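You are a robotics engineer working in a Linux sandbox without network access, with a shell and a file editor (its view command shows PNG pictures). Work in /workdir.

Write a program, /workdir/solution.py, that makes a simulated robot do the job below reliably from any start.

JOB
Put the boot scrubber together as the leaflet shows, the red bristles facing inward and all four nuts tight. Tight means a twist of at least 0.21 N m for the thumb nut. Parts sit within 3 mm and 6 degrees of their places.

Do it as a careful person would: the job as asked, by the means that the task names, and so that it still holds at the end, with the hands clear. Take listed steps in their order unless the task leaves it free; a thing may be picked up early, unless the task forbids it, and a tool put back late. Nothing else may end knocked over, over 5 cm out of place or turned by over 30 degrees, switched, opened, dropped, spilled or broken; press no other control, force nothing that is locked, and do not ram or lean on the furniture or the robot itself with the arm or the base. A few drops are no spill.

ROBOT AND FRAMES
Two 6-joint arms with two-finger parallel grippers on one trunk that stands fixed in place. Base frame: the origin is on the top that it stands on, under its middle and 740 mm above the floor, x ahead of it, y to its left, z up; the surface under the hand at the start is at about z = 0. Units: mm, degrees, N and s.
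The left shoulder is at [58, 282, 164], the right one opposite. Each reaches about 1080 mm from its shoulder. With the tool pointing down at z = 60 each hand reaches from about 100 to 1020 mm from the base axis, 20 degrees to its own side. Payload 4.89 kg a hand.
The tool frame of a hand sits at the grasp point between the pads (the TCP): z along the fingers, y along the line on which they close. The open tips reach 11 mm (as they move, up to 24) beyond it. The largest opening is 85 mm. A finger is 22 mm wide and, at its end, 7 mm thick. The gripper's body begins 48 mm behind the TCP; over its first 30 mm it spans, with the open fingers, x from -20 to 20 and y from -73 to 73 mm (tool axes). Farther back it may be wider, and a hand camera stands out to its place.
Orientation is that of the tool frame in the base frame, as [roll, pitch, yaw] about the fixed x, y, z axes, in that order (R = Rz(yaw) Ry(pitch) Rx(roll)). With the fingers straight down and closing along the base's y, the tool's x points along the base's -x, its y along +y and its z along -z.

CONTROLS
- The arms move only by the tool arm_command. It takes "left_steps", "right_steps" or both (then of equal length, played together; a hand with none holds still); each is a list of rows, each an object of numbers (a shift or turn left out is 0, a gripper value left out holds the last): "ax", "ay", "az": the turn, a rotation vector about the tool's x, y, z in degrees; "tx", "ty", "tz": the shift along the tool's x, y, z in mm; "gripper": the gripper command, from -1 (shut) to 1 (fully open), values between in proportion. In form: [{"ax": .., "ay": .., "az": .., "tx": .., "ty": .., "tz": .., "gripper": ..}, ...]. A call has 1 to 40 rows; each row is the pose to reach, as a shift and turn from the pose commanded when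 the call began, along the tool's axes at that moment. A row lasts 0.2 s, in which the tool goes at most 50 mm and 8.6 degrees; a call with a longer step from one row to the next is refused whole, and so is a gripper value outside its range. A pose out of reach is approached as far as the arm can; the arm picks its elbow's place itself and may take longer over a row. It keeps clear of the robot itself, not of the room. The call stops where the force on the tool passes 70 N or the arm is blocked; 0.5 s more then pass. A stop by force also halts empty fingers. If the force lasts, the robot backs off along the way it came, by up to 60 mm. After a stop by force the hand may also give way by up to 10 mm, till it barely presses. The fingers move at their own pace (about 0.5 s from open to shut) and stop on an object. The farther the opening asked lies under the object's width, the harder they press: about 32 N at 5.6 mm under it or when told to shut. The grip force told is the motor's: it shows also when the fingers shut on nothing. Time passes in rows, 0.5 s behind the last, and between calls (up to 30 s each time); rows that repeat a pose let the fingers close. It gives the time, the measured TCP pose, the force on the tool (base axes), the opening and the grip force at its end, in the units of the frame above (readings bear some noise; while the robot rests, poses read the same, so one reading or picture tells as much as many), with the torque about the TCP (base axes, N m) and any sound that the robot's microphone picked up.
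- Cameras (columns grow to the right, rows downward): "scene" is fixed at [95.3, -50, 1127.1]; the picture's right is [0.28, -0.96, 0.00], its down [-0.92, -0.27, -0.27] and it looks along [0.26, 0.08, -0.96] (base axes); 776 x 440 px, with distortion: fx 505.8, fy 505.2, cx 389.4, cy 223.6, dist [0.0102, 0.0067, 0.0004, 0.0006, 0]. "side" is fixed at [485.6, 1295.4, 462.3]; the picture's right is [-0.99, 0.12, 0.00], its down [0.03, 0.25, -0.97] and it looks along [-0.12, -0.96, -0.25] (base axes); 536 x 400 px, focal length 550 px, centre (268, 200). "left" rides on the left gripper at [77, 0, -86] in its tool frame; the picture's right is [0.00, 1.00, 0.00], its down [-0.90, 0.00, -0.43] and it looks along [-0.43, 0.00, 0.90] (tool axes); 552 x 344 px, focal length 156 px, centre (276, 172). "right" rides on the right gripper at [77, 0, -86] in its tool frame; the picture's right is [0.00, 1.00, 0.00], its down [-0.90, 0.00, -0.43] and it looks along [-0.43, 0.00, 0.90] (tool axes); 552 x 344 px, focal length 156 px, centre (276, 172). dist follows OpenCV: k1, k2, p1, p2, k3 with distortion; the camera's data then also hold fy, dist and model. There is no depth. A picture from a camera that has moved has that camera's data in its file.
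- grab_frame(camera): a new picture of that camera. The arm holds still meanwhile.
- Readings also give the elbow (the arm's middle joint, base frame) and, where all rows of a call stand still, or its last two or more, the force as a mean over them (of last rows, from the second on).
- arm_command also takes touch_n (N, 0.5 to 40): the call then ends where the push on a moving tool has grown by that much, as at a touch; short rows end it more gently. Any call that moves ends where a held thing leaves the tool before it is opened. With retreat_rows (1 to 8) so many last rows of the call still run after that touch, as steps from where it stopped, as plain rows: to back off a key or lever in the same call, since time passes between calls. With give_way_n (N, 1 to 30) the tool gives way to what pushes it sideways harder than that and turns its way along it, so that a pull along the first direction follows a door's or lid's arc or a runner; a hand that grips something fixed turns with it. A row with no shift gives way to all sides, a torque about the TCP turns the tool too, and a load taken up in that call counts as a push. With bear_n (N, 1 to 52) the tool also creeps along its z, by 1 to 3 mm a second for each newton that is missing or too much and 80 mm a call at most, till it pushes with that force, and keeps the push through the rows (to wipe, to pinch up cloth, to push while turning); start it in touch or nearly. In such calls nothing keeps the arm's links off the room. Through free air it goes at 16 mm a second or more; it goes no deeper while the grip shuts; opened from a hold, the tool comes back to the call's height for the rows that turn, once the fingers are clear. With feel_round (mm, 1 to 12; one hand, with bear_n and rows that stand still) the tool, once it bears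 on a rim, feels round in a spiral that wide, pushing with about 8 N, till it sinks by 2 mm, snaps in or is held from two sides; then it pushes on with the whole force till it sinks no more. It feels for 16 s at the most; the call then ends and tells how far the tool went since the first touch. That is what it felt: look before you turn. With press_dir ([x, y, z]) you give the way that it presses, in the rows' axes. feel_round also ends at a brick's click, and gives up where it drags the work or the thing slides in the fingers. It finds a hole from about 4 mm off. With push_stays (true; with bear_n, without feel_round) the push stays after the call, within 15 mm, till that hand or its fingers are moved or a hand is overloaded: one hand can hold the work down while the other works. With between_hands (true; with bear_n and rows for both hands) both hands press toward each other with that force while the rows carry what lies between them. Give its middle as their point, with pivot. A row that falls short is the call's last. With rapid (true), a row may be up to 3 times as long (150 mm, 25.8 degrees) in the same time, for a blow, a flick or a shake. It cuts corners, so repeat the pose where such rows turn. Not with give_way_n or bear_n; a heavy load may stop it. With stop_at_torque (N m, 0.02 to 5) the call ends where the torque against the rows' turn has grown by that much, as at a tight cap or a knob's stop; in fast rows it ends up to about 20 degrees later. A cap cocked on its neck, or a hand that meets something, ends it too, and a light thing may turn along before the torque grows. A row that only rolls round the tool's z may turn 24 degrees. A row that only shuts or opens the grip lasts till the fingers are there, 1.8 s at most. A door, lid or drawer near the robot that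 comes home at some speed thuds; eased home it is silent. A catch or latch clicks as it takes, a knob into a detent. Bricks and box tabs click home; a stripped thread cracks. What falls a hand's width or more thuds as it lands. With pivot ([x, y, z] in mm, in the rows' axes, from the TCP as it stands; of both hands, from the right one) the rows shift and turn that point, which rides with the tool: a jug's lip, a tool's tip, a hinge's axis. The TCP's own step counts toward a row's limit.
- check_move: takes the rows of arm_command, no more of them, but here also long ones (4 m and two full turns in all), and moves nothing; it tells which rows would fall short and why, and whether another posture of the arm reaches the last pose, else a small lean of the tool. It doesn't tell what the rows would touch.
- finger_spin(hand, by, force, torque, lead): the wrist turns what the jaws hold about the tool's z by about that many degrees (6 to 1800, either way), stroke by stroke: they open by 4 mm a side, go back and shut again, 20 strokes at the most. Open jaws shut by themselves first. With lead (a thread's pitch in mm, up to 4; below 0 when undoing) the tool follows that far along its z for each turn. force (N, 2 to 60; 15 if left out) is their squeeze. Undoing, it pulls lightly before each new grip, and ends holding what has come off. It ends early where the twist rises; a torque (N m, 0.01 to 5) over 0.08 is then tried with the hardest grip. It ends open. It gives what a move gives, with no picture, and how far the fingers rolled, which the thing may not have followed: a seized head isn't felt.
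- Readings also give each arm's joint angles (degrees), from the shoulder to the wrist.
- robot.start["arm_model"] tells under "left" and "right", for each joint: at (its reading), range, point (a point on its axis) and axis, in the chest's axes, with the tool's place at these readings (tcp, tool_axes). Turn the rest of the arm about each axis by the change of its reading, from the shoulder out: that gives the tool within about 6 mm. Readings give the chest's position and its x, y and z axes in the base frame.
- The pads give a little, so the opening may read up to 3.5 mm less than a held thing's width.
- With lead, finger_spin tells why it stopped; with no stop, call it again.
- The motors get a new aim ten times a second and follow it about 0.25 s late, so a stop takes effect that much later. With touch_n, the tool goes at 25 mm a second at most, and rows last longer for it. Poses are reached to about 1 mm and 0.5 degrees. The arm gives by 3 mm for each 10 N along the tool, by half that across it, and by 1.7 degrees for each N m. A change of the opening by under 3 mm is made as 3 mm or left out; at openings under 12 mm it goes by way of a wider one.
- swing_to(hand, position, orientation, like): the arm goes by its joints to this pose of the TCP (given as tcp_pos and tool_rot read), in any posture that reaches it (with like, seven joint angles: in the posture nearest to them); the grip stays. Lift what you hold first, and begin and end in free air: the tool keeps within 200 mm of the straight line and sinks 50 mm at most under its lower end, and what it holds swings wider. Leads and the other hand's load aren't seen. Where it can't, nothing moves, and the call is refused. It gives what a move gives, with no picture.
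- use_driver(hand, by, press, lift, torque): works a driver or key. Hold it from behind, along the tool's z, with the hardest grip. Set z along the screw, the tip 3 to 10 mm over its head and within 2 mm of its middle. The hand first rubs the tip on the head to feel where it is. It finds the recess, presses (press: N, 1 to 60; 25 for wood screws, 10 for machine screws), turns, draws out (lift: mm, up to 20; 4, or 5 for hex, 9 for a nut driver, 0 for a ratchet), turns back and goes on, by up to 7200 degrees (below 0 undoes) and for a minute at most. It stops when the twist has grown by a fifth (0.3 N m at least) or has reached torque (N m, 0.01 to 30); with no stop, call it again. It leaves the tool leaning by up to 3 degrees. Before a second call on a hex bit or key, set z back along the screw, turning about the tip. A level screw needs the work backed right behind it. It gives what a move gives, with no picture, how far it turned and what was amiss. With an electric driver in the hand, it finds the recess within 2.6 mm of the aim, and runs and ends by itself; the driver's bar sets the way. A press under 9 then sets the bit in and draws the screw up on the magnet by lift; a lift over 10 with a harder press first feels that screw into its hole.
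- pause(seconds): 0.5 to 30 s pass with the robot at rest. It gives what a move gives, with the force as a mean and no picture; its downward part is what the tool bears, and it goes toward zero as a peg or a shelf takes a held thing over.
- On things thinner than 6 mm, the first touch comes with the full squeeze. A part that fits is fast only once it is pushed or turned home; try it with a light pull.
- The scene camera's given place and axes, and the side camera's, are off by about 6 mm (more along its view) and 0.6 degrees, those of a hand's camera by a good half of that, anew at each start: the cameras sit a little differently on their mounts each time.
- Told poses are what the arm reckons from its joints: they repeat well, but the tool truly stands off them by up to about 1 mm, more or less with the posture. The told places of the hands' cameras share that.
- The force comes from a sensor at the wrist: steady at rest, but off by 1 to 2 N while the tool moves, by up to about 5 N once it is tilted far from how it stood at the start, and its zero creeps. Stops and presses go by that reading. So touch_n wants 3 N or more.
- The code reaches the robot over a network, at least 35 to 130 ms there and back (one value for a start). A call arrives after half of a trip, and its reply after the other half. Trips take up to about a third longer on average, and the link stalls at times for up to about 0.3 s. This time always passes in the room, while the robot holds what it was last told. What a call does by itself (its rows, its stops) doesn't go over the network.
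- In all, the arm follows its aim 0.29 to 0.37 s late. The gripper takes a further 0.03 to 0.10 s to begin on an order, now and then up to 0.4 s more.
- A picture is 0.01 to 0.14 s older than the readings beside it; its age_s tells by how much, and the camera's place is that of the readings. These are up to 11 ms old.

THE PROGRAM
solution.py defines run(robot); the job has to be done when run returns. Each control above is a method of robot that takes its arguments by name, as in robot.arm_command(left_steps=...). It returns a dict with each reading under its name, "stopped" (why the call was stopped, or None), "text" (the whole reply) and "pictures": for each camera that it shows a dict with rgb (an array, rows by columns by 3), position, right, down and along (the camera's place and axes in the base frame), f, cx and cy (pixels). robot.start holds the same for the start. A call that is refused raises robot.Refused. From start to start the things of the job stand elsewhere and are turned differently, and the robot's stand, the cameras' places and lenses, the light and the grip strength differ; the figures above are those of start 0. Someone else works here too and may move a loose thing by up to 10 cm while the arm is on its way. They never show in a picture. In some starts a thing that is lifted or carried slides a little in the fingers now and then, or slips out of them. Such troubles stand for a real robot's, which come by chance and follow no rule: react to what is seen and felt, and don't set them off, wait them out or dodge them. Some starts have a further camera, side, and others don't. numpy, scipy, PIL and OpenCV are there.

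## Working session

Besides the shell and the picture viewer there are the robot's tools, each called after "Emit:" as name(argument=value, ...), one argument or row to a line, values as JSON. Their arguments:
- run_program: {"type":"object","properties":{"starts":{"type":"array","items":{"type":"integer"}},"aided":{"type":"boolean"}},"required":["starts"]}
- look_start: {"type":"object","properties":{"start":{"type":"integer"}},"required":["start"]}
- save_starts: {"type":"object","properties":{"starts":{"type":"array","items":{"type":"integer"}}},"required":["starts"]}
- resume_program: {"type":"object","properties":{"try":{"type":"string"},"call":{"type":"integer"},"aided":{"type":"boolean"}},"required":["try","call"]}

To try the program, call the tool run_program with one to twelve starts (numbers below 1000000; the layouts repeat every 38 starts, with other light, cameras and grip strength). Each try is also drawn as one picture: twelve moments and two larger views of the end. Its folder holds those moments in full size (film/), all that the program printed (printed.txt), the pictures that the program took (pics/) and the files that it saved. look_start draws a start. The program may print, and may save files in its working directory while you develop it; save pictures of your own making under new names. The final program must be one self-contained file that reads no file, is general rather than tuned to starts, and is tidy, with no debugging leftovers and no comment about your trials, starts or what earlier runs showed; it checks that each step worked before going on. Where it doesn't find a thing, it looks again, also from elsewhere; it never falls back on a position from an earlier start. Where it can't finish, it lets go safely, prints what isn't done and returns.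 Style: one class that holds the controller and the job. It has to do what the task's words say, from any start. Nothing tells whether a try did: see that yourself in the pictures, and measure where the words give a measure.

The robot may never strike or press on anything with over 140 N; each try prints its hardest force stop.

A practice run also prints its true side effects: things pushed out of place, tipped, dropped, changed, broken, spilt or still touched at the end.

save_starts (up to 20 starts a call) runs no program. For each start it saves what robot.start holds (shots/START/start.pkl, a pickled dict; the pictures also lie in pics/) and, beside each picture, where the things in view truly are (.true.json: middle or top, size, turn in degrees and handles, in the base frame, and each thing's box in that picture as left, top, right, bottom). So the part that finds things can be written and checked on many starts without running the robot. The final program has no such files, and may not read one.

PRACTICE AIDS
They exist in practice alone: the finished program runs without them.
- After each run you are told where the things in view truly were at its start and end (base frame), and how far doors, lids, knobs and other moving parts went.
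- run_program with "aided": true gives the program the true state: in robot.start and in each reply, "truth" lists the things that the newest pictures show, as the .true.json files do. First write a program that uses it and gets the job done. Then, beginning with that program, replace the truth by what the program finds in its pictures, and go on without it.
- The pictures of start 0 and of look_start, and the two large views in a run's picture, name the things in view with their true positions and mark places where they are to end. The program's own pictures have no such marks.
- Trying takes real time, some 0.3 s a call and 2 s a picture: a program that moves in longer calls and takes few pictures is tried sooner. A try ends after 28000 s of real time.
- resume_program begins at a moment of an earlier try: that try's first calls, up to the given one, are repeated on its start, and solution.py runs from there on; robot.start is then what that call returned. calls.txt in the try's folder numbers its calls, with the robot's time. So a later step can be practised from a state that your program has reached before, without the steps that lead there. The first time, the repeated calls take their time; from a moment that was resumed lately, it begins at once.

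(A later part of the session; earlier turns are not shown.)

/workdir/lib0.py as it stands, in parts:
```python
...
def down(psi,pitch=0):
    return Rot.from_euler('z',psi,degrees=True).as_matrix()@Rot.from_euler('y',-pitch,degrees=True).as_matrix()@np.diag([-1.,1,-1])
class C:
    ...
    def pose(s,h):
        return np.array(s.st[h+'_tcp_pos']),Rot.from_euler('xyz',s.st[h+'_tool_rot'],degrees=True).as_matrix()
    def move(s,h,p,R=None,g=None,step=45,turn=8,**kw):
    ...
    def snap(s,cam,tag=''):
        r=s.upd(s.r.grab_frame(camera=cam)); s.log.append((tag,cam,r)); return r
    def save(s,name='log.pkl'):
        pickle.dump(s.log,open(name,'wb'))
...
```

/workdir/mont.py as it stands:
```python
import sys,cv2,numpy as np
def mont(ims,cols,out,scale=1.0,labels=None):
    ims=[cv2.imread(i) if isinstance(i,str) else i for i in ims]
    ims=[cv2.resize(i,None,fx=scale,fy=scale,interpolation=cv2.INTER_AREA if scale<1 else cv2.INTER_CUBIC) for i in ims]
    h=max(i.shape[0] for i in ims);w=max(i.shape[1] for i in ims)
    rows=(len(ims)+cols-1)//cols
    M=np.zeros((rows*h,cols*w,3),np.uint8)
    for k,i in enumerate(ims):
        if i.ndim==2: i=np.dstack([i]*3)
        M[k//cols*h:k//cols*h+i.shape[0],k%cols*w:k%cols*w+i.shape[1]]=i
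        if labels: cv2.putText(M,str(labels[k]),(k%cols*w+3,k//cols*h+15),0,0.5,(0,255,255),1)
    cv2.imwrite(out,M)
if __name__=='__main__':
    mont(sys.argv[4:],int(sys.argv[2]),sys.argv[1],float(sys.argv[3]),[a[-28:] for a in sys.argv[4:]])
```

```bash
cd /workdir; cut -c1-900 runs/005_start0/printed.txt | head -90
```

```text
[155, 222, 25] 71 {'stopped': None, 'text': "left hand would fall short: row 2 (row 2: the arm would meet the robot's body; short by 34.0 mm and 0.0 degrees; no clear posture reaches the last pose from here; it does with the tool turned by [-5.0, -14.0, 0.0] degrees about the base axes)", 'left hand would fall short': "row 2 (row 2: the arm would meet the robot's body; short by 34.0 mm and 0.0 degrees; no clear posture reaches the last pose from here; it does with the tool turned by [-5.0, -14.0, 0.0] degrees about the base axes)", 'pictures': {}}
[155, 222, 25] -30 {'stopped': None, 'text': "left hand would fall short: row 2 (row 2: the arm would meet the robot's body; short by 75.0 mm and 0.0 degrees; no clear posture reaches the last pose from here; it does with the tool turned by [8.0, 13.0, 0.0] degrees about the base axes)", 'left hand would fall short': "row 2 (row 2: the arm would meet the robot's body; short by 75.0 mm and 0.0 degrees; no clear posture reaches the last pose from here; it does with the tool turned by [8.0, 13.0, 0.0] degrees about the base axes)", 'pictures': {}}
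[177, 419, 55] 90 {'stopped': None, 'text': "left hand would fall short: row 1, 2 (row 1: the arm would meet the robot's body; short by 78.0 mm and 16.0 degrees; no clear posture reaches the last pose from here)", 'left hand would fall short': "row 1, 2 (row 1: the arm would meet the robot's body; short by 78.0 mm and 16.0 degrees; no clear posture reaches the last pose from here)", 'pictures': {}}
[131, 576, 35] 90 {'stopped': None, 'text': "left hand would fall short: row 1, 2 (row 1: the arm would meet the robot's body; short by 141.0 mm and 23.0 degrees; no clear posture reaches the last pose from here; it does with the tool turned by [-30.0, 0.0, 0.0] degrees about the base axes)", 'left hand would fall short': "row 1, 2 (row 1: the arm would meet the robot's body; short by 141.0 mm and 23.0 degrees; no clear posture reaches the last pose from here; it does with the tool turned by [-30.0, 0.0, 0.0] degrees about the base axes)", 'pictures': {}}
[30, 0, 35] 0 {'stopped': None, 'text': "left hand would fall short: row 1, 2 (row 1: the arm would meet the robot's body; short by 41.0 mm and 0.0 degrees; no clear posture reaches the last pose from here)", 'left hand would fall short': "row 1, 2 (row 1: the arm would meet the robot's body; short by 41.0 mm and 0.0 degrees; no clear posture reaches the last pose from here)", 'pictures': {}}
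[86, -41, 35] 0 {'stopped': None, 'text': 'every row is in reach', 'every row is in reach': '', 'pictures': {}}
[400, 0, 55] 0 {'stopped': None, 'text': 'every row is in reach', 'every row is in reach': '', 'pictures': {}}
[400, 0, 55] 179 {'stopped': None, 'text': 'left hand would fall short: row 1, 2 (row 1: joint 6 at its end (1 is at the shoulder); short by 68.0 mm and 34.0 degrees; another posture of the arm reaches the last pose)', 'left hand would fall short': 'row 1, 2 (row 1: joint 6 at its end (1 is at the shoulder); short by 68.0 mm and 34.0 degrees; another posture of the arm reaches the last pose)', 'pictures': {}}
[176, -478, 30] -90 {'stopped': None, 'text': "left hand would fall short: row 1, 2 (row 1: the arm would meet the robot's body; short by 58.0 mm and 6.0 degrees; no clear posture reaches the last pose from here)", 'left hand would fall short': "row 1, 2 (row 1: the arm would meet the robot's body; short by 58.0 mm and 6.0 degrees; no clear posture reaches the last pose from here)", 'pictures': {}}
[178, -416, 30] -90 {'stopped': None, 'text': 'left hand would fall short: row 1, 2 (row 1: the arm would meet the other arm; short by 25.0 mm and 3.0 degrees; no clear posture reaches the last pose from here)', 'left hand would fall short': 'row 1, 2 (row 1: the arm would meet the other arm; short by 25.0 mm and 3.0 degrees; no clear posture reaches the last pose from here)', 'pictures': {}}
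[88, -304, 30] -90 {'stopped': None, 'text': 'left hand would fall short: row 1, 2 (row 1: the arm would meet the other arm; short by 112.0 mm and 13.0 degrees; no clear posture reaches the last pose from here)', 'left hand would fall short': 'row 1, 2 (row 1: the arm would meet the other arm; short by 112.0 mm and 13.0 degrees; no clear posture reaches the last pose from here)', 'pictures': {}}
move right [ 350. -400.  300.] err [-0.4  0.3 -0.2] [ 0.1 -0.1  0. ] None t 2.8 F [0.1, -0.6, 0.6] w 85.1 0.1 []
===== sole
move left [541.2 279.7 200. ] err [-0.1 -0.4 -0.5] [-0.   0.1  0. ] None t 4.4 F [0.2, 0.0, 0.2] w 85.1 0.1 []
move left [320. 425. 200.] err [ 0.   0.5 -0.1] [ 0.  -0.2  0. ] None t 6.7 F [-0.2, 0.1, -0.4] w 52.4 0.0 []
move left [320. 425.  75.] err [-1.   0.2  0.3] [0.  0.4 0.1] None t 7.9 F [0.2, -0.2, 0.5] w 52.4 0.1 []
move left [320. 425.  35.] err [ 0.2 -0.4 -0.3] [0.1 0.  0.1] None t 8.8 F [0.6, -0.2, 0.4] w 52.4 0.1 []
move left [320. 425.  35.] err [ 0.5  0.8 -0.1] [-0.4 -0.2 -0.4] None t 9.6 F [0.1, -0.4, -0.1] w 52.4 0.1 []
move left [320. 425.  35.] err [ 0.  -0.6 -0.1] [ 0.1 -0.   0.1] None t 10.5 F [0.1, -0.3, 0.2] w 52.4 0.1 []
grip 0 35.9 32.2 [-0.4, -1.3, 1.3] [0.16, 0.15, 0.06] [319.9, 424.3, 34.9] 12.2
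move left [320. 425. 200.] err [-0.6 -0.1  0.2] [0. 0. 0.] None t 13.7 F [-0.1, -0.4, -1.2] w 35.9 31.5 []
   >> time: 15.2 | left_tcp_pos: [319.6, 425.1, 200.2] | left_tool_rot: [179.9, -0.1, 118.1] | left_force: [-0.1, -0.4, -1.2] | left_mean force: [-0.32, -0.23, -1.28] | left_moment: [0.03, 0.0, -0.02] | left_gripper_width: 35.9 | left_grip_force: 31.5 | left_joint angles: [-32.1, -38.7, 0.0, 136.6, 97.9, 90.1, -94.0] KEYS ['stopped', 'text', 'time', 'truth', 'pictures']
move left [412.5  -7.4 200. ] err [1.7 0.1 0.1] [0.2 0.  0.1] None t 18.7 F [-0.1, -0.2, -0.9] w 35.9 31.7 []
move left [412.5  -7.4  65. ] err [-0.3 -0.3 -0.8] [-0.   0.1  0.1] None t 21.0 F [-0.7, 0.0, -0.6] w 35.9 32.4 []
move left [412.5  -7.4  65. ] err [-0.2 -0.3  0.6] [-0.1  0.1  0.1] None t 21.9 F [0.5, -0.2, -1.3] w 35.9 32.2 []
move left [412.5  -7.4  65. ] err [0.6 0.2 0.3] [ 0.  -0.4 -0.4] None t 22.7 F [0.0, 0.3, -0.8] w 35.9 31.5 []
TRUTH [([392.0, -10.0, 57.0], -83.0, 0, [0.0, 114.0]), ([181.0, 128.0, 23.0], -109.0, 0, [0.0, 45.0]), ([636.0, 327.0, 23.0], 155.0, 0, [0.0, 45.0]), ([413.0, -7.0, 53.0], 97.0, 0, [30.0, 76.0])]
move left [412.5  -7.4  45. ] err [-0.2  0.2  5.8] [-0.   0.1 -0. ] stopped in row 7 (left hand): the force on the tool changed by as much as was asked; the commanded pose now lies on the row's line, as far along as the tool got t 24.8 F [-0.7, -0.1, 2.2] w 35.9 31.8 []
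   >> time: 24.8 | left_tcp_pos: [412.3, -7.2, 50.8] | left_tool_rot: [-179.9, 0.0, 97.0] | left_force: [-0.7, -0.1, 2.2] | left_moment: [0.28, 0.03, 0.07] | left_gripper_width: 35.9 | left_grip_force: 31.8 | left_joint angles: [36.5, 20.9, 0.0, 112.2, 133.1, 89.9, -46.5] | left joints allow a turn about the tool's z of: [120.0, -220.0] | stopped in row 7 (left hand): the force on the tool changed by as much as was asked; the commanded pose now lies on the row's line, as far along as the tool got KEYS ['stopped', 'text', 'time', 'stopped in row 7 (left hand)', 'truth', 'pictures']
TRUTH [([392.0, -10.0, 57.0], -83.0, 0, [0.0, 114.0]), ([181.0, 128.0, 23.0], -109.0, 0, [0.0, 45.0]), ([636.0, 327.0, 23.0], 155.0, 0, [0.0, 45.0]), ([412.0, -7.0, 39.0], 97.0, 0, [16.0, 61.0])]
grip 46 46.0 0.1 [0.3, 0.0, 0.3] [0.01, 0.06, 0.0] [412.2, -7.2, 50.8] 25.9
move left [412.5  -7.4 180. ] err [-0.6 -0.1  0.2] [-0.1 -0.1  0. ] None t 27.2 F [0.5, -0.2, -0.5] w 46.0 0.0 []
TRUTH [([392.0, -10.0, 57.0], -83.0, 0, [0.0, 114.0]), ([181.0, 128.0, 23.0], -109.0, 0, [0.0, 45.0]), ([636.0, 327.0, 23.0], 155.0, 0, [0.0, 45.0]), ([412.0, -7.0, 39.0], 97.0, 0, [16.0, 61.0])]
===== mud
move left [411.9  -7.5 200. ] err [-0.1  0.   0. ] [ 0.1  0.1 -0. ] None t 28.1 F [0.2, 0.1, -0.5] w 46.0 0.0 []
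move left [365. 242. 200.] err [-0.8 -0.4 -0.3] [-0.4  0.1  0.1] None t 29.9 F [0.3, -0.7, -0.1] w 21.3 0.1 []
move left [365. 242. 100.] err [1.1 0.3 0.3] [ 0.4  0.  -0.1] None t 31.2 F [-0.5, 0.0, 0.0] w 21.3 0.1 []
move left [365. 242.  60.] err [-0.2  0.6 -0.1] [ 0.1  0.  -0. ] None t 32.1 F [0.2, -0.4, 0.3] w 21.3 0.1 []
move left [365. 242.  60.] err [ 0.7 -0.3 -0.5] [ 0.1  0.  -0. ] None t 32.9 F [0.6, -0.3, 0.0] w 21.3 0.1 []
move left [365. 242.  60.] err [-0.5  0.5  0.8] [-0.5 -0.1 -0. ] None t 33.8 F [0.4, 0.0, 0.4] w 21.3 0.2 []
grip 0 4.8 29.7 [-0.1, 0.5, 0.8] [-0.24, -0.03, -0.03] [364.4, 242.6, 60.7] 34.9
move left [365. 242. 200.] err [-0.6 -1.3 -0.5] [0.1 0.  0. ] None t 36.4 F [0.1, -0.1, -3.5] w 4.8 30.3 []
   >> time: 37.9 | left_tcp_pos: [364.6, 240.7, 199.4] | left_tool_rot: [-179.9, 0.5, 117.0] | left_force: [0.4, -0.3, -3.1] | left_mean force: [0.21, -0.4, -3.16] | left_moment: [0.06, 0.06, -0.03] | left_gripper_width: 4.8 | left_grip_force: 30.0 | left_joint angles: [7.9, -20.3, 0.0, 128.3, 108.3, 89.6, -55.1] KEYS ['stopped', 'text', 'time', 'truth', 'pictures']
move left [307.3 -20.3 200. ] err [ 0.3 -0.4 -0.9] [0.1 0.  0.1] None t 39.9 F [0.2, 0.3, -2.9] w 4.8 29.7 []
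move left [307.3 -20.3  95. ] err [ 1.3  0.9 -0.1] [ 0.1 -0.1  0.1] None t 41.2 F [-0.4, 0.3, -2.7] w 4.8 29.8 []
move left [307.3 -20.3  95. ] err [-0.9  0.2  0.2] [ 0.1 -0.1  0.1] None t 42.0 F [0.3, -0.3, -2.6] w 4.8 30.5 []
move left [307.3 -20.3  95. ] err [ 0.3 -0.4 -0.4] [0.1 0.  0.2] None t 42.9 F [-0.1, -0.5, -3.3] w 4.8 30.1 []
TRUTH [([392.0, -10.0, 57.0], -83.0, 0, [0.0, 114.0]), ([308.0, -21.0, 66.0], -83.0, 1, [39.0, 93.0])]
move left [307.3 -20.3  62. ] err [ 0.  -0.4  9.1] [ 0.1  0.  -0.3] stopped in row 10 (left hand): the force on the tool changed by as much as was asked; the commanded pose now lies on the row's line, as far along as the tool got t 45.5 F [0.5, -0.5, -2.6] w 4.8 30.6 []
   >> time: 45.5 | left_tcp_pos: [307.3, -20.7, 71.1] | left_tool_rot: [-180.0, -0.1, 96.7] | left_force: [0.5, -0.5, -2.6] | left_moment: [0.04, 0.13, 0.01] | left_gripper_width: 4.8 | left_grip_force: 30.6 | left_joint angles: [45.4, 13.4, 0.0, 119.1, 132.3, 90.1, -37.9] | left joints allow a turn about the tool's z of: [130.0, -210.0] | stopped in row 10 (left hand): the force on the tool changed by as much as was asked; the commanded pose now lies on the row's line, as far along as the tool got KEYS ['stopped', 'text', 'time', 'stopped in row 10 (left hand)', 'truth', 'pictures']
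TRUTH [([392.0, -10.0, 57.0], -83.0, 0, [0.0, 114.0]), ([307.0, -21.0, 42.0], -83.0, 0, [16.0, 69.0])]
grip 15 14.8 0.1 [0.5, -0.2, -0.4] [0.03, 0.09, -0.01] [307.3, -20.7, 71.2] 46.6
move left [307.3 -20.3 180. ] err [ 0.1  1.  -0.1] [-0.4  0.1 -0. ] None t 47.9 F [0.7, 0.2, -0.9] w 14.8 0.1 []
TRUTH [([392.0, -10.0, 57.0], -83.0, 0, [0.0, 114.0]), ([307.0, -21.0, 42.0], -83.0, 0, [16.0, 68.0])]
===== sleeve
move left [307.4 -19.3 200. ] err [ 0.  -0.2  0.3] [ 0.  -0.1  0. ] None t 48.8 F [0.2, -0.1, -0.4] w 14.8 0.0 []
move left [474. 272. 200.] err [0.5 0.8 0.3] [-0.2  0.3 -0.1] None t 51.7 F [-0.5, 0.0, -0.5] w 38.0 0.0 []
move left [474. 272.  96.] err [-0.6 -0.5 -0.1] [ 0.2 -0.  -0.1] None t 52.9 F [-0.4, -0.1, -0.2] w 38.0 0.0 []
move left [474. 272.  56.] err [0.8 0.9 0. ] [ 0.1 -0.2  0.3] None t 53.8 F [0.2, 0.0, -0.4] w 38.0 0.0 []
move left [474. 272.  56.] err [ 0.1 -0.3  0. ] [-0.1  0.2 -0.2] None t 54.6 F [0.6, 0.0, -0.5] w 38.0 0.0 []
move left [474. 272.  56.] err [ 0.2 -0.3  0.1] [ 0.1 -0.3  0.3] None t 55.5 F [0.4, 0.2, -0.2] w 38.0 0.2 []
grip 0 22.0 32.4 [0.6, -0.1, 0.2] [0.01, 0.07, -0.02] [474.2, 271.7, 56.1] 56.6
move left [474. 272. 200.] err [-0.8 -0.4 -0.3] [0. 0. 0.] None t 58.2 F [0.3, -0.4, -0.5] w 22.0 31.7 []
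   >> time: 59.8 | left_tcp_pos: [473.4, 271.6, 199.5] | left_tool_rot: [179.9, 0.3, -179.7] | left_force: [0.0, -0.3, -0.7] | left_mean force: [0.16, -0.37, -0.52] | left_moment: [0.03, 0.0, -0.01] | left_gripper_width: 22.0 | left_grip_force: 32.3 | left_joint angles: [2.0, -6.3, 0.0, 118.1, 112.0, 90.1, 2.3] KEYS ['stopped', 'text', 'time', 'truth', 'pictures']
move left [342.7  84.8 200. ] err [-0.4  0.4 -0.2] [ 0.1  0.2 -0.2] None t 61.6 F [0.2, -0.2, -0.6] w 22.0 32.0 []
move left [342.7  84.8 178. ] err [0.3 0.7 0.7] [ 0.   0.2 -0.2] None t 62.5 F [0.4, -0.3, -0.8] w 22.0 32.3 []
move left [342.7  84.8 178. ] err [ 0.4  0.  -0.4] [ 0.2 -0.3  0.3] None t 63.4 F [-0.2, -0.3, -0.3] w 22.0 31.7 []
move left [342.7  84.8 178. ] err [-0.4 -0.3  0.4] [-0.4  0.1 -0.2] None t 64.2 F [0.4, 0.3, -0.6] w 22.0 31.4 []
TRUTH [([392.0, -10.0, 57.0], -83.0, 0, [0.0, 114.0]), ([543.0, 217.0, 23.0], 104.0, 0, [0.0, 46.0]), ([342.0, 84.0, 145.0], -42.0, 1, [122.0, 168.0]), ([414.0, 354.0, 23.0], -66.0, 0, [0.0, 46.0]), ([255.0, 257.0, 23.0], -134.0, 0, [0.0, 46.0])]
move left [342.7  84.8  68. ] err [-0.1 -0.1  4.2] [ 0.   0.2 -0.2] stopped in row 37 (left hand): the force on the tool changed by as much as was asked; the commanded pose now lies on the row's line, as far along as the tool got t 72.4 F [0.1, -0.4, 0.5] w 22.0 31.9 []
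   >> time: 72.4 | left_tcp_pos: [342.6, 84.7, 72.2] | left_tool_rot: [180.0, -0.2, 179.8] | left_force: [0.1, -0.4, 0.5] | left_moment: [0.01, 0.04, 0.0] | left_gripper_width: 22.0 | left_grip_force: 31.9 | left_joint angles: [32.0, 5.0, 0.0, 129.2, 133.9, 89.9, 31.8] | left joints allow a turn about the tool's z of: [200.0, -140.0] | stopped in row 37 (left hand): the force on the tool changed by as much as was asked; the commanded pose now lies on the row's line, as far along as the tool got KEYS ['stopped', 'text', 'time', 'stopped in row 37 (left hand)', 'truth', 'pictures']
TRUTH [([392.0, -10.0, 57.0], -83.0, 0, [0.0, 114.0]), ([543.0, 217.0, 23.0], 104.0, 0, [0.0, 46.0]), ([343.0, 85.0, 39.0], -42.0, 0, [16.0, 62.0]), ([414.0, 354.0, 23.0], -66.0, 0, [0.0, 46.0]), ([255.0, 257.0, 23.0], -134.0, 0, [0.0, 46.0])]
grip 32 31.9 0.1 [0.3, -0.1, 0.0] [-0.01, 0.07, 0.0] [342.6, 84.7, 72.1] 73.5
move left [342.7  84.8 180. ] err [-0.2  0.2  0.6] [-0.  -0.1  0. ] None t 74.7 F [0.1, -0.1, -0.7] w 31.9 0.1 []
TRUTH [([392.0, -10.0, 57.0], -83.0, 0, [0.0, 114.0]), ([543.0, 217.0, 23.0], 104.0, 0, [0.0, 46.0]), ([342.0, 85.0, 39.0], -42.0, 0, [16.0, 62.0]), ([414.0, 354.0, 23.0], -66.0, 0, [0.0, 46.0]), ([255.0, 257.0, 23.0], -134.0, 0, [0.0, 46.0])]
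===== sleeve
move left [342.5  85.  200. ] err [ 0.1  0.  -0.1] [ 0.   0.1 -0. ] None t 75.7 F [0.1, -0.6, -0.4] w 31.9 0.0 []
move left [414. 354. 200.] err [-1.3  0.3  0. ] [-0.1 -0.1  0.3] None t 77.7 F [0.3, -0.7, -0.3] w 38.0 0.1 []
move left [414. 354.  96.] err [0.2 0.8 0.3] [0.3 0.  0. ] None t 78.9 F [-0.1, 0.2, 0.0] w 38.0 0.0 []
move left [414. 354.  56.] err [ 0.  -0.5 -0.1] [-0.3 -0.2 -0.2] None t 79.8 F [0.1, 0.2, -0.1] w 38.0 0.1 []
move left [414. 354.  56.] err [ 0.  -0.5  0.1] [ 0.2 -0.1  0.3] None t 80.7 F [0.1, -0.2, 0.5] w 38.0 0.1 []
move left [414. 354.  56.] err [-0.2  0.6 -0.1] [ 0.   0.4 -0.2] None t 81.5 F [0.4, -0.3, 0.3] w 38.0 0.0 []
grip 0 20.3 31.6 [0.1, -0.1, 0.3] [0.03, 0.01, -0.02] [413.8, 354.6, 55.9] 82.6
move left [414. 354. 200.] err [-0.4  0.6  0.6] [-0.1  0.   0. ] None t 84.1 F [0.2, -0.4, -0.8] w 20.3 31.7 []
   >> time: 85.7 | left_tcp_pos: [413.8, 354.6, 200.3] | left_tool_rot: [180.0, -0.4, 179.8] | left_force: [0.1, -0.1, -0.9] | left_mean force: [0.1, -0.33, -0.75] | left_moment: [0.02, 0.01, -0.03] | left_gripper_width: 20.3 | left_grip_force: 31.4 | left_joint angles: [-11.3, -18.7, 0.0, 127.1, 108.0, 90.1, -11.5] KEYS ['stopped', 'text', 'time', 'truth', 'pictures']
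move left [457.8  99.  200. ] err [-0.  -0.9 -0.2] [-0.  -0.1 -0.2] None t 87.7 F [0.5, 0.4, -0.7] w 20.3 31.7 []
move left [457.8  99.  178. ] err [-0.1  0.   0.5] [ 0.  -0.1  0.4] None t 88.5 F [0.1, 0.0, -0.3] w 20.3 31.6 []
move left [457.8  99.  178. ] err [-0.   0.  -0.7] [-0.  -0.1 -0.2] None t 89.4 F [0.1, -0.2, -0.8] w 20.3 31.8 []
move left [457.8  99.  178. ] err [-0.  -0.1  0.3] [-0.  -0.1 -0.1] None t 90.2 F [0.5, 0.0, -0.8] w 20.3 31.8 []
TRUTH [([392.0, -10.0, 57.0], -83.0, 0, [0.0, 114.0]), ([543.0, 217.0, 23.0], 104.0, 0, [0.0, 46.0]), ([342.0, 85.0, 39.0], -42.0, 0, [16.0, 62.0]), ([458.0, 99.0, 145.0], -67.0, 1, [122.0, 169.0]), ([255.0, 257.0, 23.0], -134.0, 0, [0.0, 46.0])]
```

```bash
cd /workdir; sed -n '/===== side/,$p' runs/005_start0/printed.txt | grep -v TRUTH | cut -c1-210 | grep -v "^move.*None" | head -12; python3 -c "
from mont import *
import pickle
L=pickle.load(open('runs/005_start0/log.pkl','rb'))
L=[l for l in L if l[0].split()[-1] in('over','down','done','end')]
L=L[:9]+L[12:]
mont([r['pictures'][c]['rgb'][20:320,126:426,::-1].copy() for t,c,r in L],6,'v/a.png',1.1,[l[0] for l in L])
"
```

```text
===== side
grip 0 54.0 32.2 [-3.6, -0.2, 6.2] [-0.07, -0.08, 0.04] [426.6, -208.0, 35.4] 111.7
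   >> time: 114.7 | right_tcp_pos: [427.0, -207.9, 199.9] | right_tool_rot: [-180.0, 0.0, -170.1] | right_force: [-1.0, 0.2, -1.0] | right_mean force: [-1.02, 0.17, -1.06] | right_moment: [-0.02, -0.14, 0.0] | 
move right [401.9  79.   92. ] err [0.3 0.  5.3] [ 0.4  0.1 -0.1] stopped in row 22 (right hand): the force on the tool changed by as much as was asked; the commanded pose now lies on the row's line, as far alo
   >> time: 124.5 | right_tcp_pos: [402.2, 79.0, 97.3] | right_tool_rot: [179.6, -0.1, -173.1] | right_force: [-0.6, -0.2, 1.4] | right_moment: [0.01, -0.12, 0.01] | right_gripper_width: 54.0 | right_grip_force
grip 64 64.4 0.0 [-1.1, -0.3, 1.2] [0.06, -0.15, 0.01] [402.1, 79.0, 97.2] 125.6
===== nut
grip 0 32.9 32.2 [-0.2, -0.5, 0.4] [0.09, -0.05, 0.02] [283.3, -204.3, 27.6] 135.3
   >> time: 138.3 | right_tcp_pos: [283.1, -205.2, 200.1] | right_tool_rot: [179.9, 0.0, -179.8] | right_force: [-1.2, 1.2, 0.0] | right_mean force: [-1.11, 1.23, -0.04] | right_moment: [-0.16, -0.16, 0.01] | r
move right [342.7  84.8 115. ] err [ 0.2 -0.1 18. ] [ 0.3  0.2 -0.4] stopped in row 7 (right hand): the force on the tool changed by as much as was asked; the commanded pose now lies on the row's line, as far a
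   >> time: 144.3 | right_tcp_pos: [342.9, 84.7, 133.0] | right_tool_rot: [179.7, -0.2, 179.6] | right_force: [0.0, 0.0, 1.0] | right_moment: [-0.03, -0.04, 0.01] | right_gripper_width: 32.9 | right_grip_force:
   >> time: 172.6 | right_tcp_pos: [342.2, 84.4, 131.9] | right_tool_rot: [179.5, 0.2, 180.0] | right_force: [-0.3, -0.2, 0.5] | right_mean force: [-0.25, 0.02, 0.47] | right_moment: [0.04, -0.03, 0.02] | right
```

View /workdir/v/a.png

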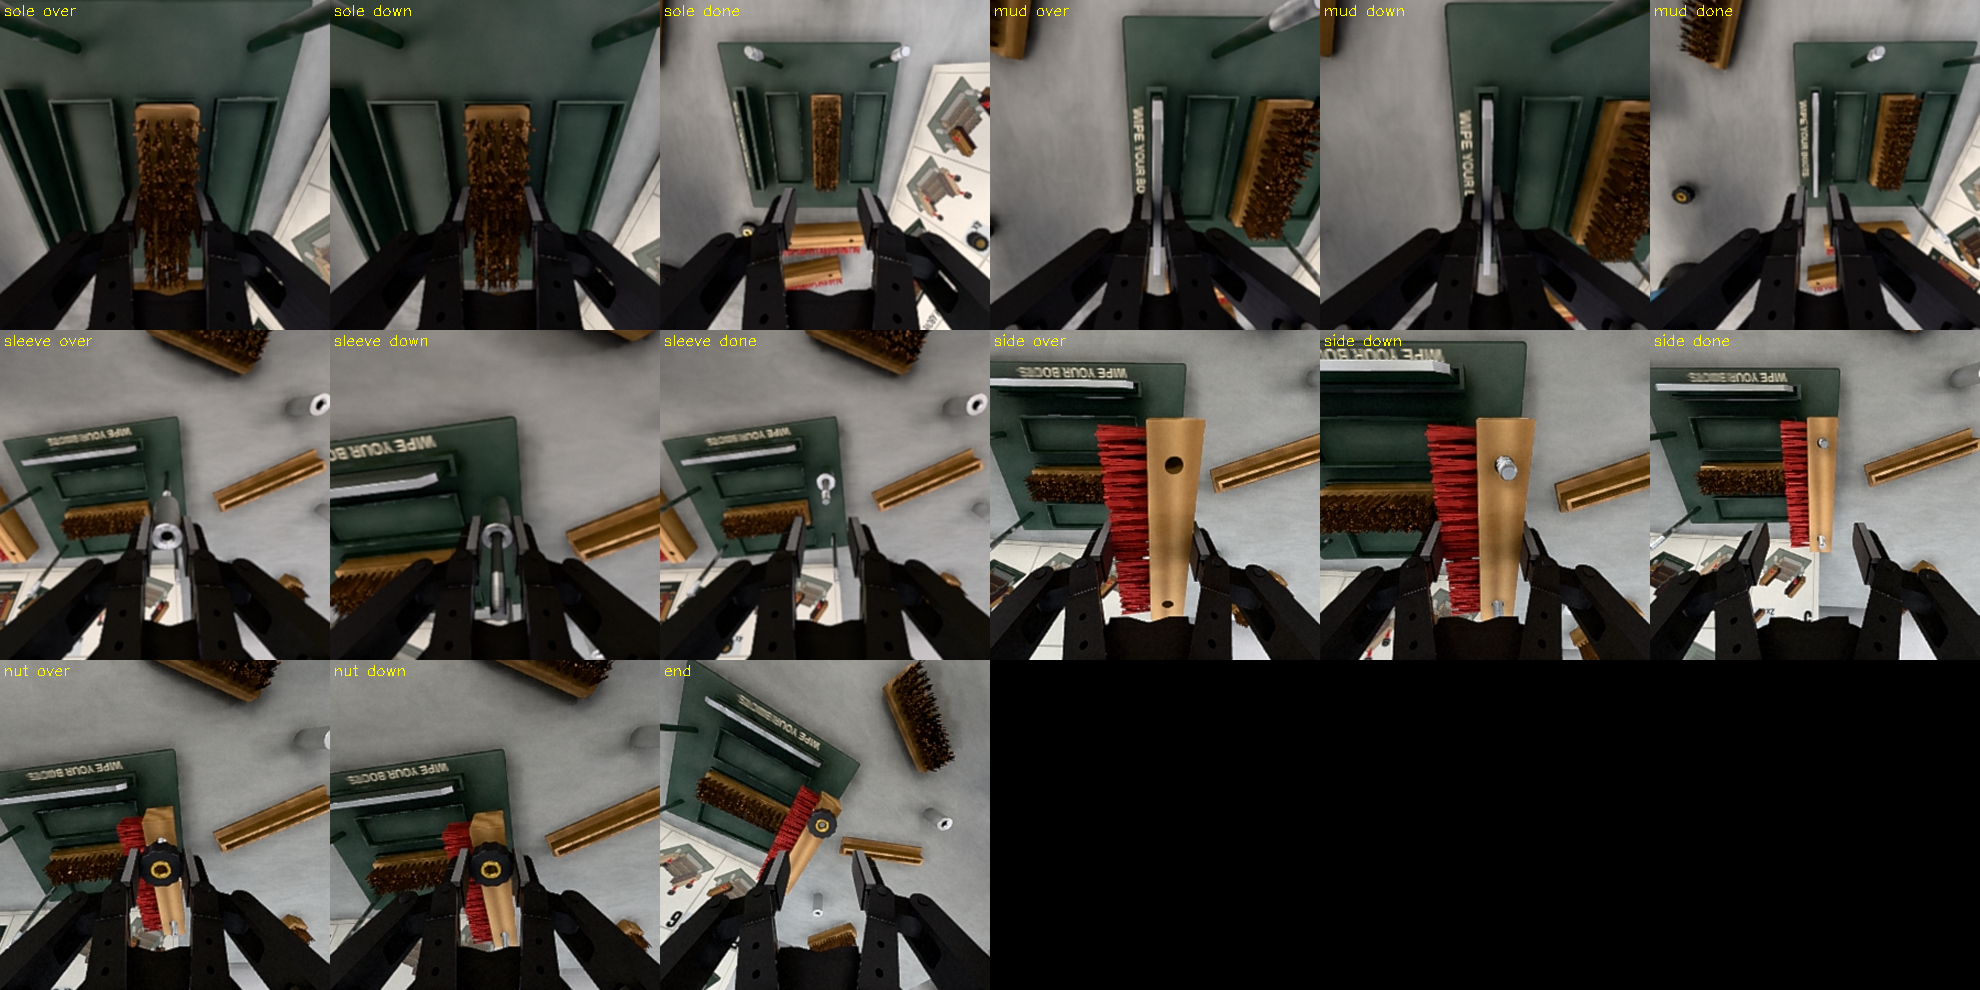

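```bash
cd /workdir; cat > kin0.py <<'E'
MIR=np.array([1,-1,1.])
def ik(h,p,R):
    p=np.array(p,float); x,y,z=R.T
    if h=='right': p,x,y,z=p*MIR,x*MIR,-y*MIR,z*MIR
    S=np.array([60,420,164.]); up=np.array([0,0,1.]); w=p-242*z; d=w-S; r=np.hypot(*d[:2])
    if r<135: return None
    hd=np.arctan2(d[1],d[0])+np.arcsin(134/r); f=np.array([np.cos(hd),np.sin(hd),0]); l=np.cross(f,up)
    a6=np.cross(l,z); a6/=np.linalg.norm(a6); w2=w-100*a6; u,v=(w2-S)@f,(w2-S)[2]
    c=(u*u+v*v-425**2-392**2)/(2*425*392)
    if abs(c)>=1: return None
    q4=np.arccos(c); q2=np.arctan2(u,v)-np.arctan2(392*np.sin(q4),425+392*c)
    a=np.arctan2(-a6[2],a6@f); q6=np.pi/2+np.arcsin(-z@l); q7=np.arctan2(-a6@y,-a6@x)
    q=np.degrees([-hd,q2,0,q4,q2+q4-a,q6,q7])
    ua=np.sin(q2)*f+np.cos(q2)*up; el=S+7*l+425*ua; w1=w2-127*l; fa=(w1-el)/392
    caps=dict(foot=(S-100*up,S+20*up,60),sh=(S+38*l,S+158*l,60),upper=(S+138*l,S+138*l+400*ua,50),elb=(el+20*l,el+140*l,55),fore=(el+10*fa,el+390*fa,38),
      w1=(w1-20*l,w1+120*l,40),w2=(w2-10*a6,w2+110*a6,40),w3=(w-20*z,w+60*z,40),body=(p-142*z,p-88*z,40),kn=(p-60*z-50*y,p-60*z+50*y,22),tip=(p-40*y,p+40*y,12),cam=(p+77*x-90*z,p+77*x-100*z,25),
      base=(S-164*up,S-140*up,75),pole=(np.zeros(3),up*1200,30))
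    return q,caps
def segd(a,b):
    t=np.linspace(0,1,25)[:,None]; P=a[0]+t*(a[1]-a[0]); d=b[1]-b[0]; s=np.clip((P-b[0])@d/(d@d),0,1)
    return np.linalg.norm(P-b[0]-s[:,None]*d,axis=1).min()-a[2]-b[2]
def gaps(caps):
    g={(a,b):segd(caps[a],caps[b]) for a in('w1','w2','w3','body','kn','tip','cam') for b in('foot','sh','upper','base','pole')}
    g.update({(a,b):segd(caps[a],caps[b]) for a,b in(('fore','foot'),('fore','sh'),('fore','pole'),('upper','pole'),('elb','pole'),('cam','fore'),('cam','w1'))})
    return g
E
cat lib0.py kin0.py > solution.py; cat >> solution.py <<'E'
def run(robot):
    c=C(robot); rng=np.random.default_rng(int(abs(c.st['left_tcp_pos'][0])*10))
    for h in('left','right'): print(ik(h,*c.pose(h))[0].round(1),c.st[h+'_joint angles'])
    for h,s in(('left',1),('right',-1)): c.move(h,[330,s*650,300],down(-s*90))
    c.snap('scene','parked')
    for h,s in(('left',1),('right',-1)):
        c.snap(h,'survey')
        for p,psi in(([380,400,300],-90),([350,100,300],-90),([200,100,300],-120)):
            c.move(h,p*np.array([1,s,1]),down(s*psi)); c.snap(h,'survey')
        c.move(h,[380,s*330,300],down(-s*90))
    c.move('left',[330,110,150],down(0),g=40)
    c.move('right',[300,-60,260],down(90,55)); c.snap('right','grip')
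    c.move('left',[300,110,150],down(90)); c.snap('right','grip')
    c.move('right',[330,-330,250],down(90))
    c.move('left',[380,330,150],down(0),g=45)
    D=[];t0=time.time()
    p0,R0=c.pose('left')
    while len(D)<90:
        pole=rng.random()<.3
        if pole:
            th=rng.uniform(-1.2,2); r=rng.uniform(40,220); p=np.array([r*np.cos(th),r*np.sin(th),rng.choice([30,55,150,250])]); tilt=rng.choice([0,0,-20,20]); via=np.array([250,100,p[2]])
        else:
            th=rng.uniform(-1.8,1.3); r=rng.uniform(110,260); e=np.array([np.cos(th),np.sin(th),0]); p=np.array([60,420,rng.choice([30,55,150])])+r*e; tilt=rng.choice([0,0,-15,15,-30,30,-45,45]); via=p+e*(400-r)
        psi=rng.uniform(-170,170); R=down(psi,tilt); k=ik('left',p,R)
        if k is None or abs(k[0][6])>160 or k[0][3]>163: continue
        g=gaps(k[1]); m=min(g.values())
        if not -15<m<35: continue
        path=[ik('left',p+t*(via-p),R) for t in np.linspace(.1,1,8)]
        if any(k is None or min(gaps(k[1]).values())<m or abs(k[0][6])>170 for k in path): continue
        rows=[dict(zip(['tx','ty','tz','ax','ay','az'],map(float,np.r_[R0.T@(q-p0),Rot.from_matrix(R0.T@Q).as_rotvec(degrees=True)]))) for q,Q in ((via,down(psi)),(via,R),(p,R))]
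        try: D.append((p,psi,tilt,robot.check_move(left_steps=rows)['text']))
        except robot.Refused as e: print(e)
    print('check time',time.time()-t0)
    pickle.dump(D,open('checks.pkl','wb'))
    c.save()
E
```

```text
(no output)
```

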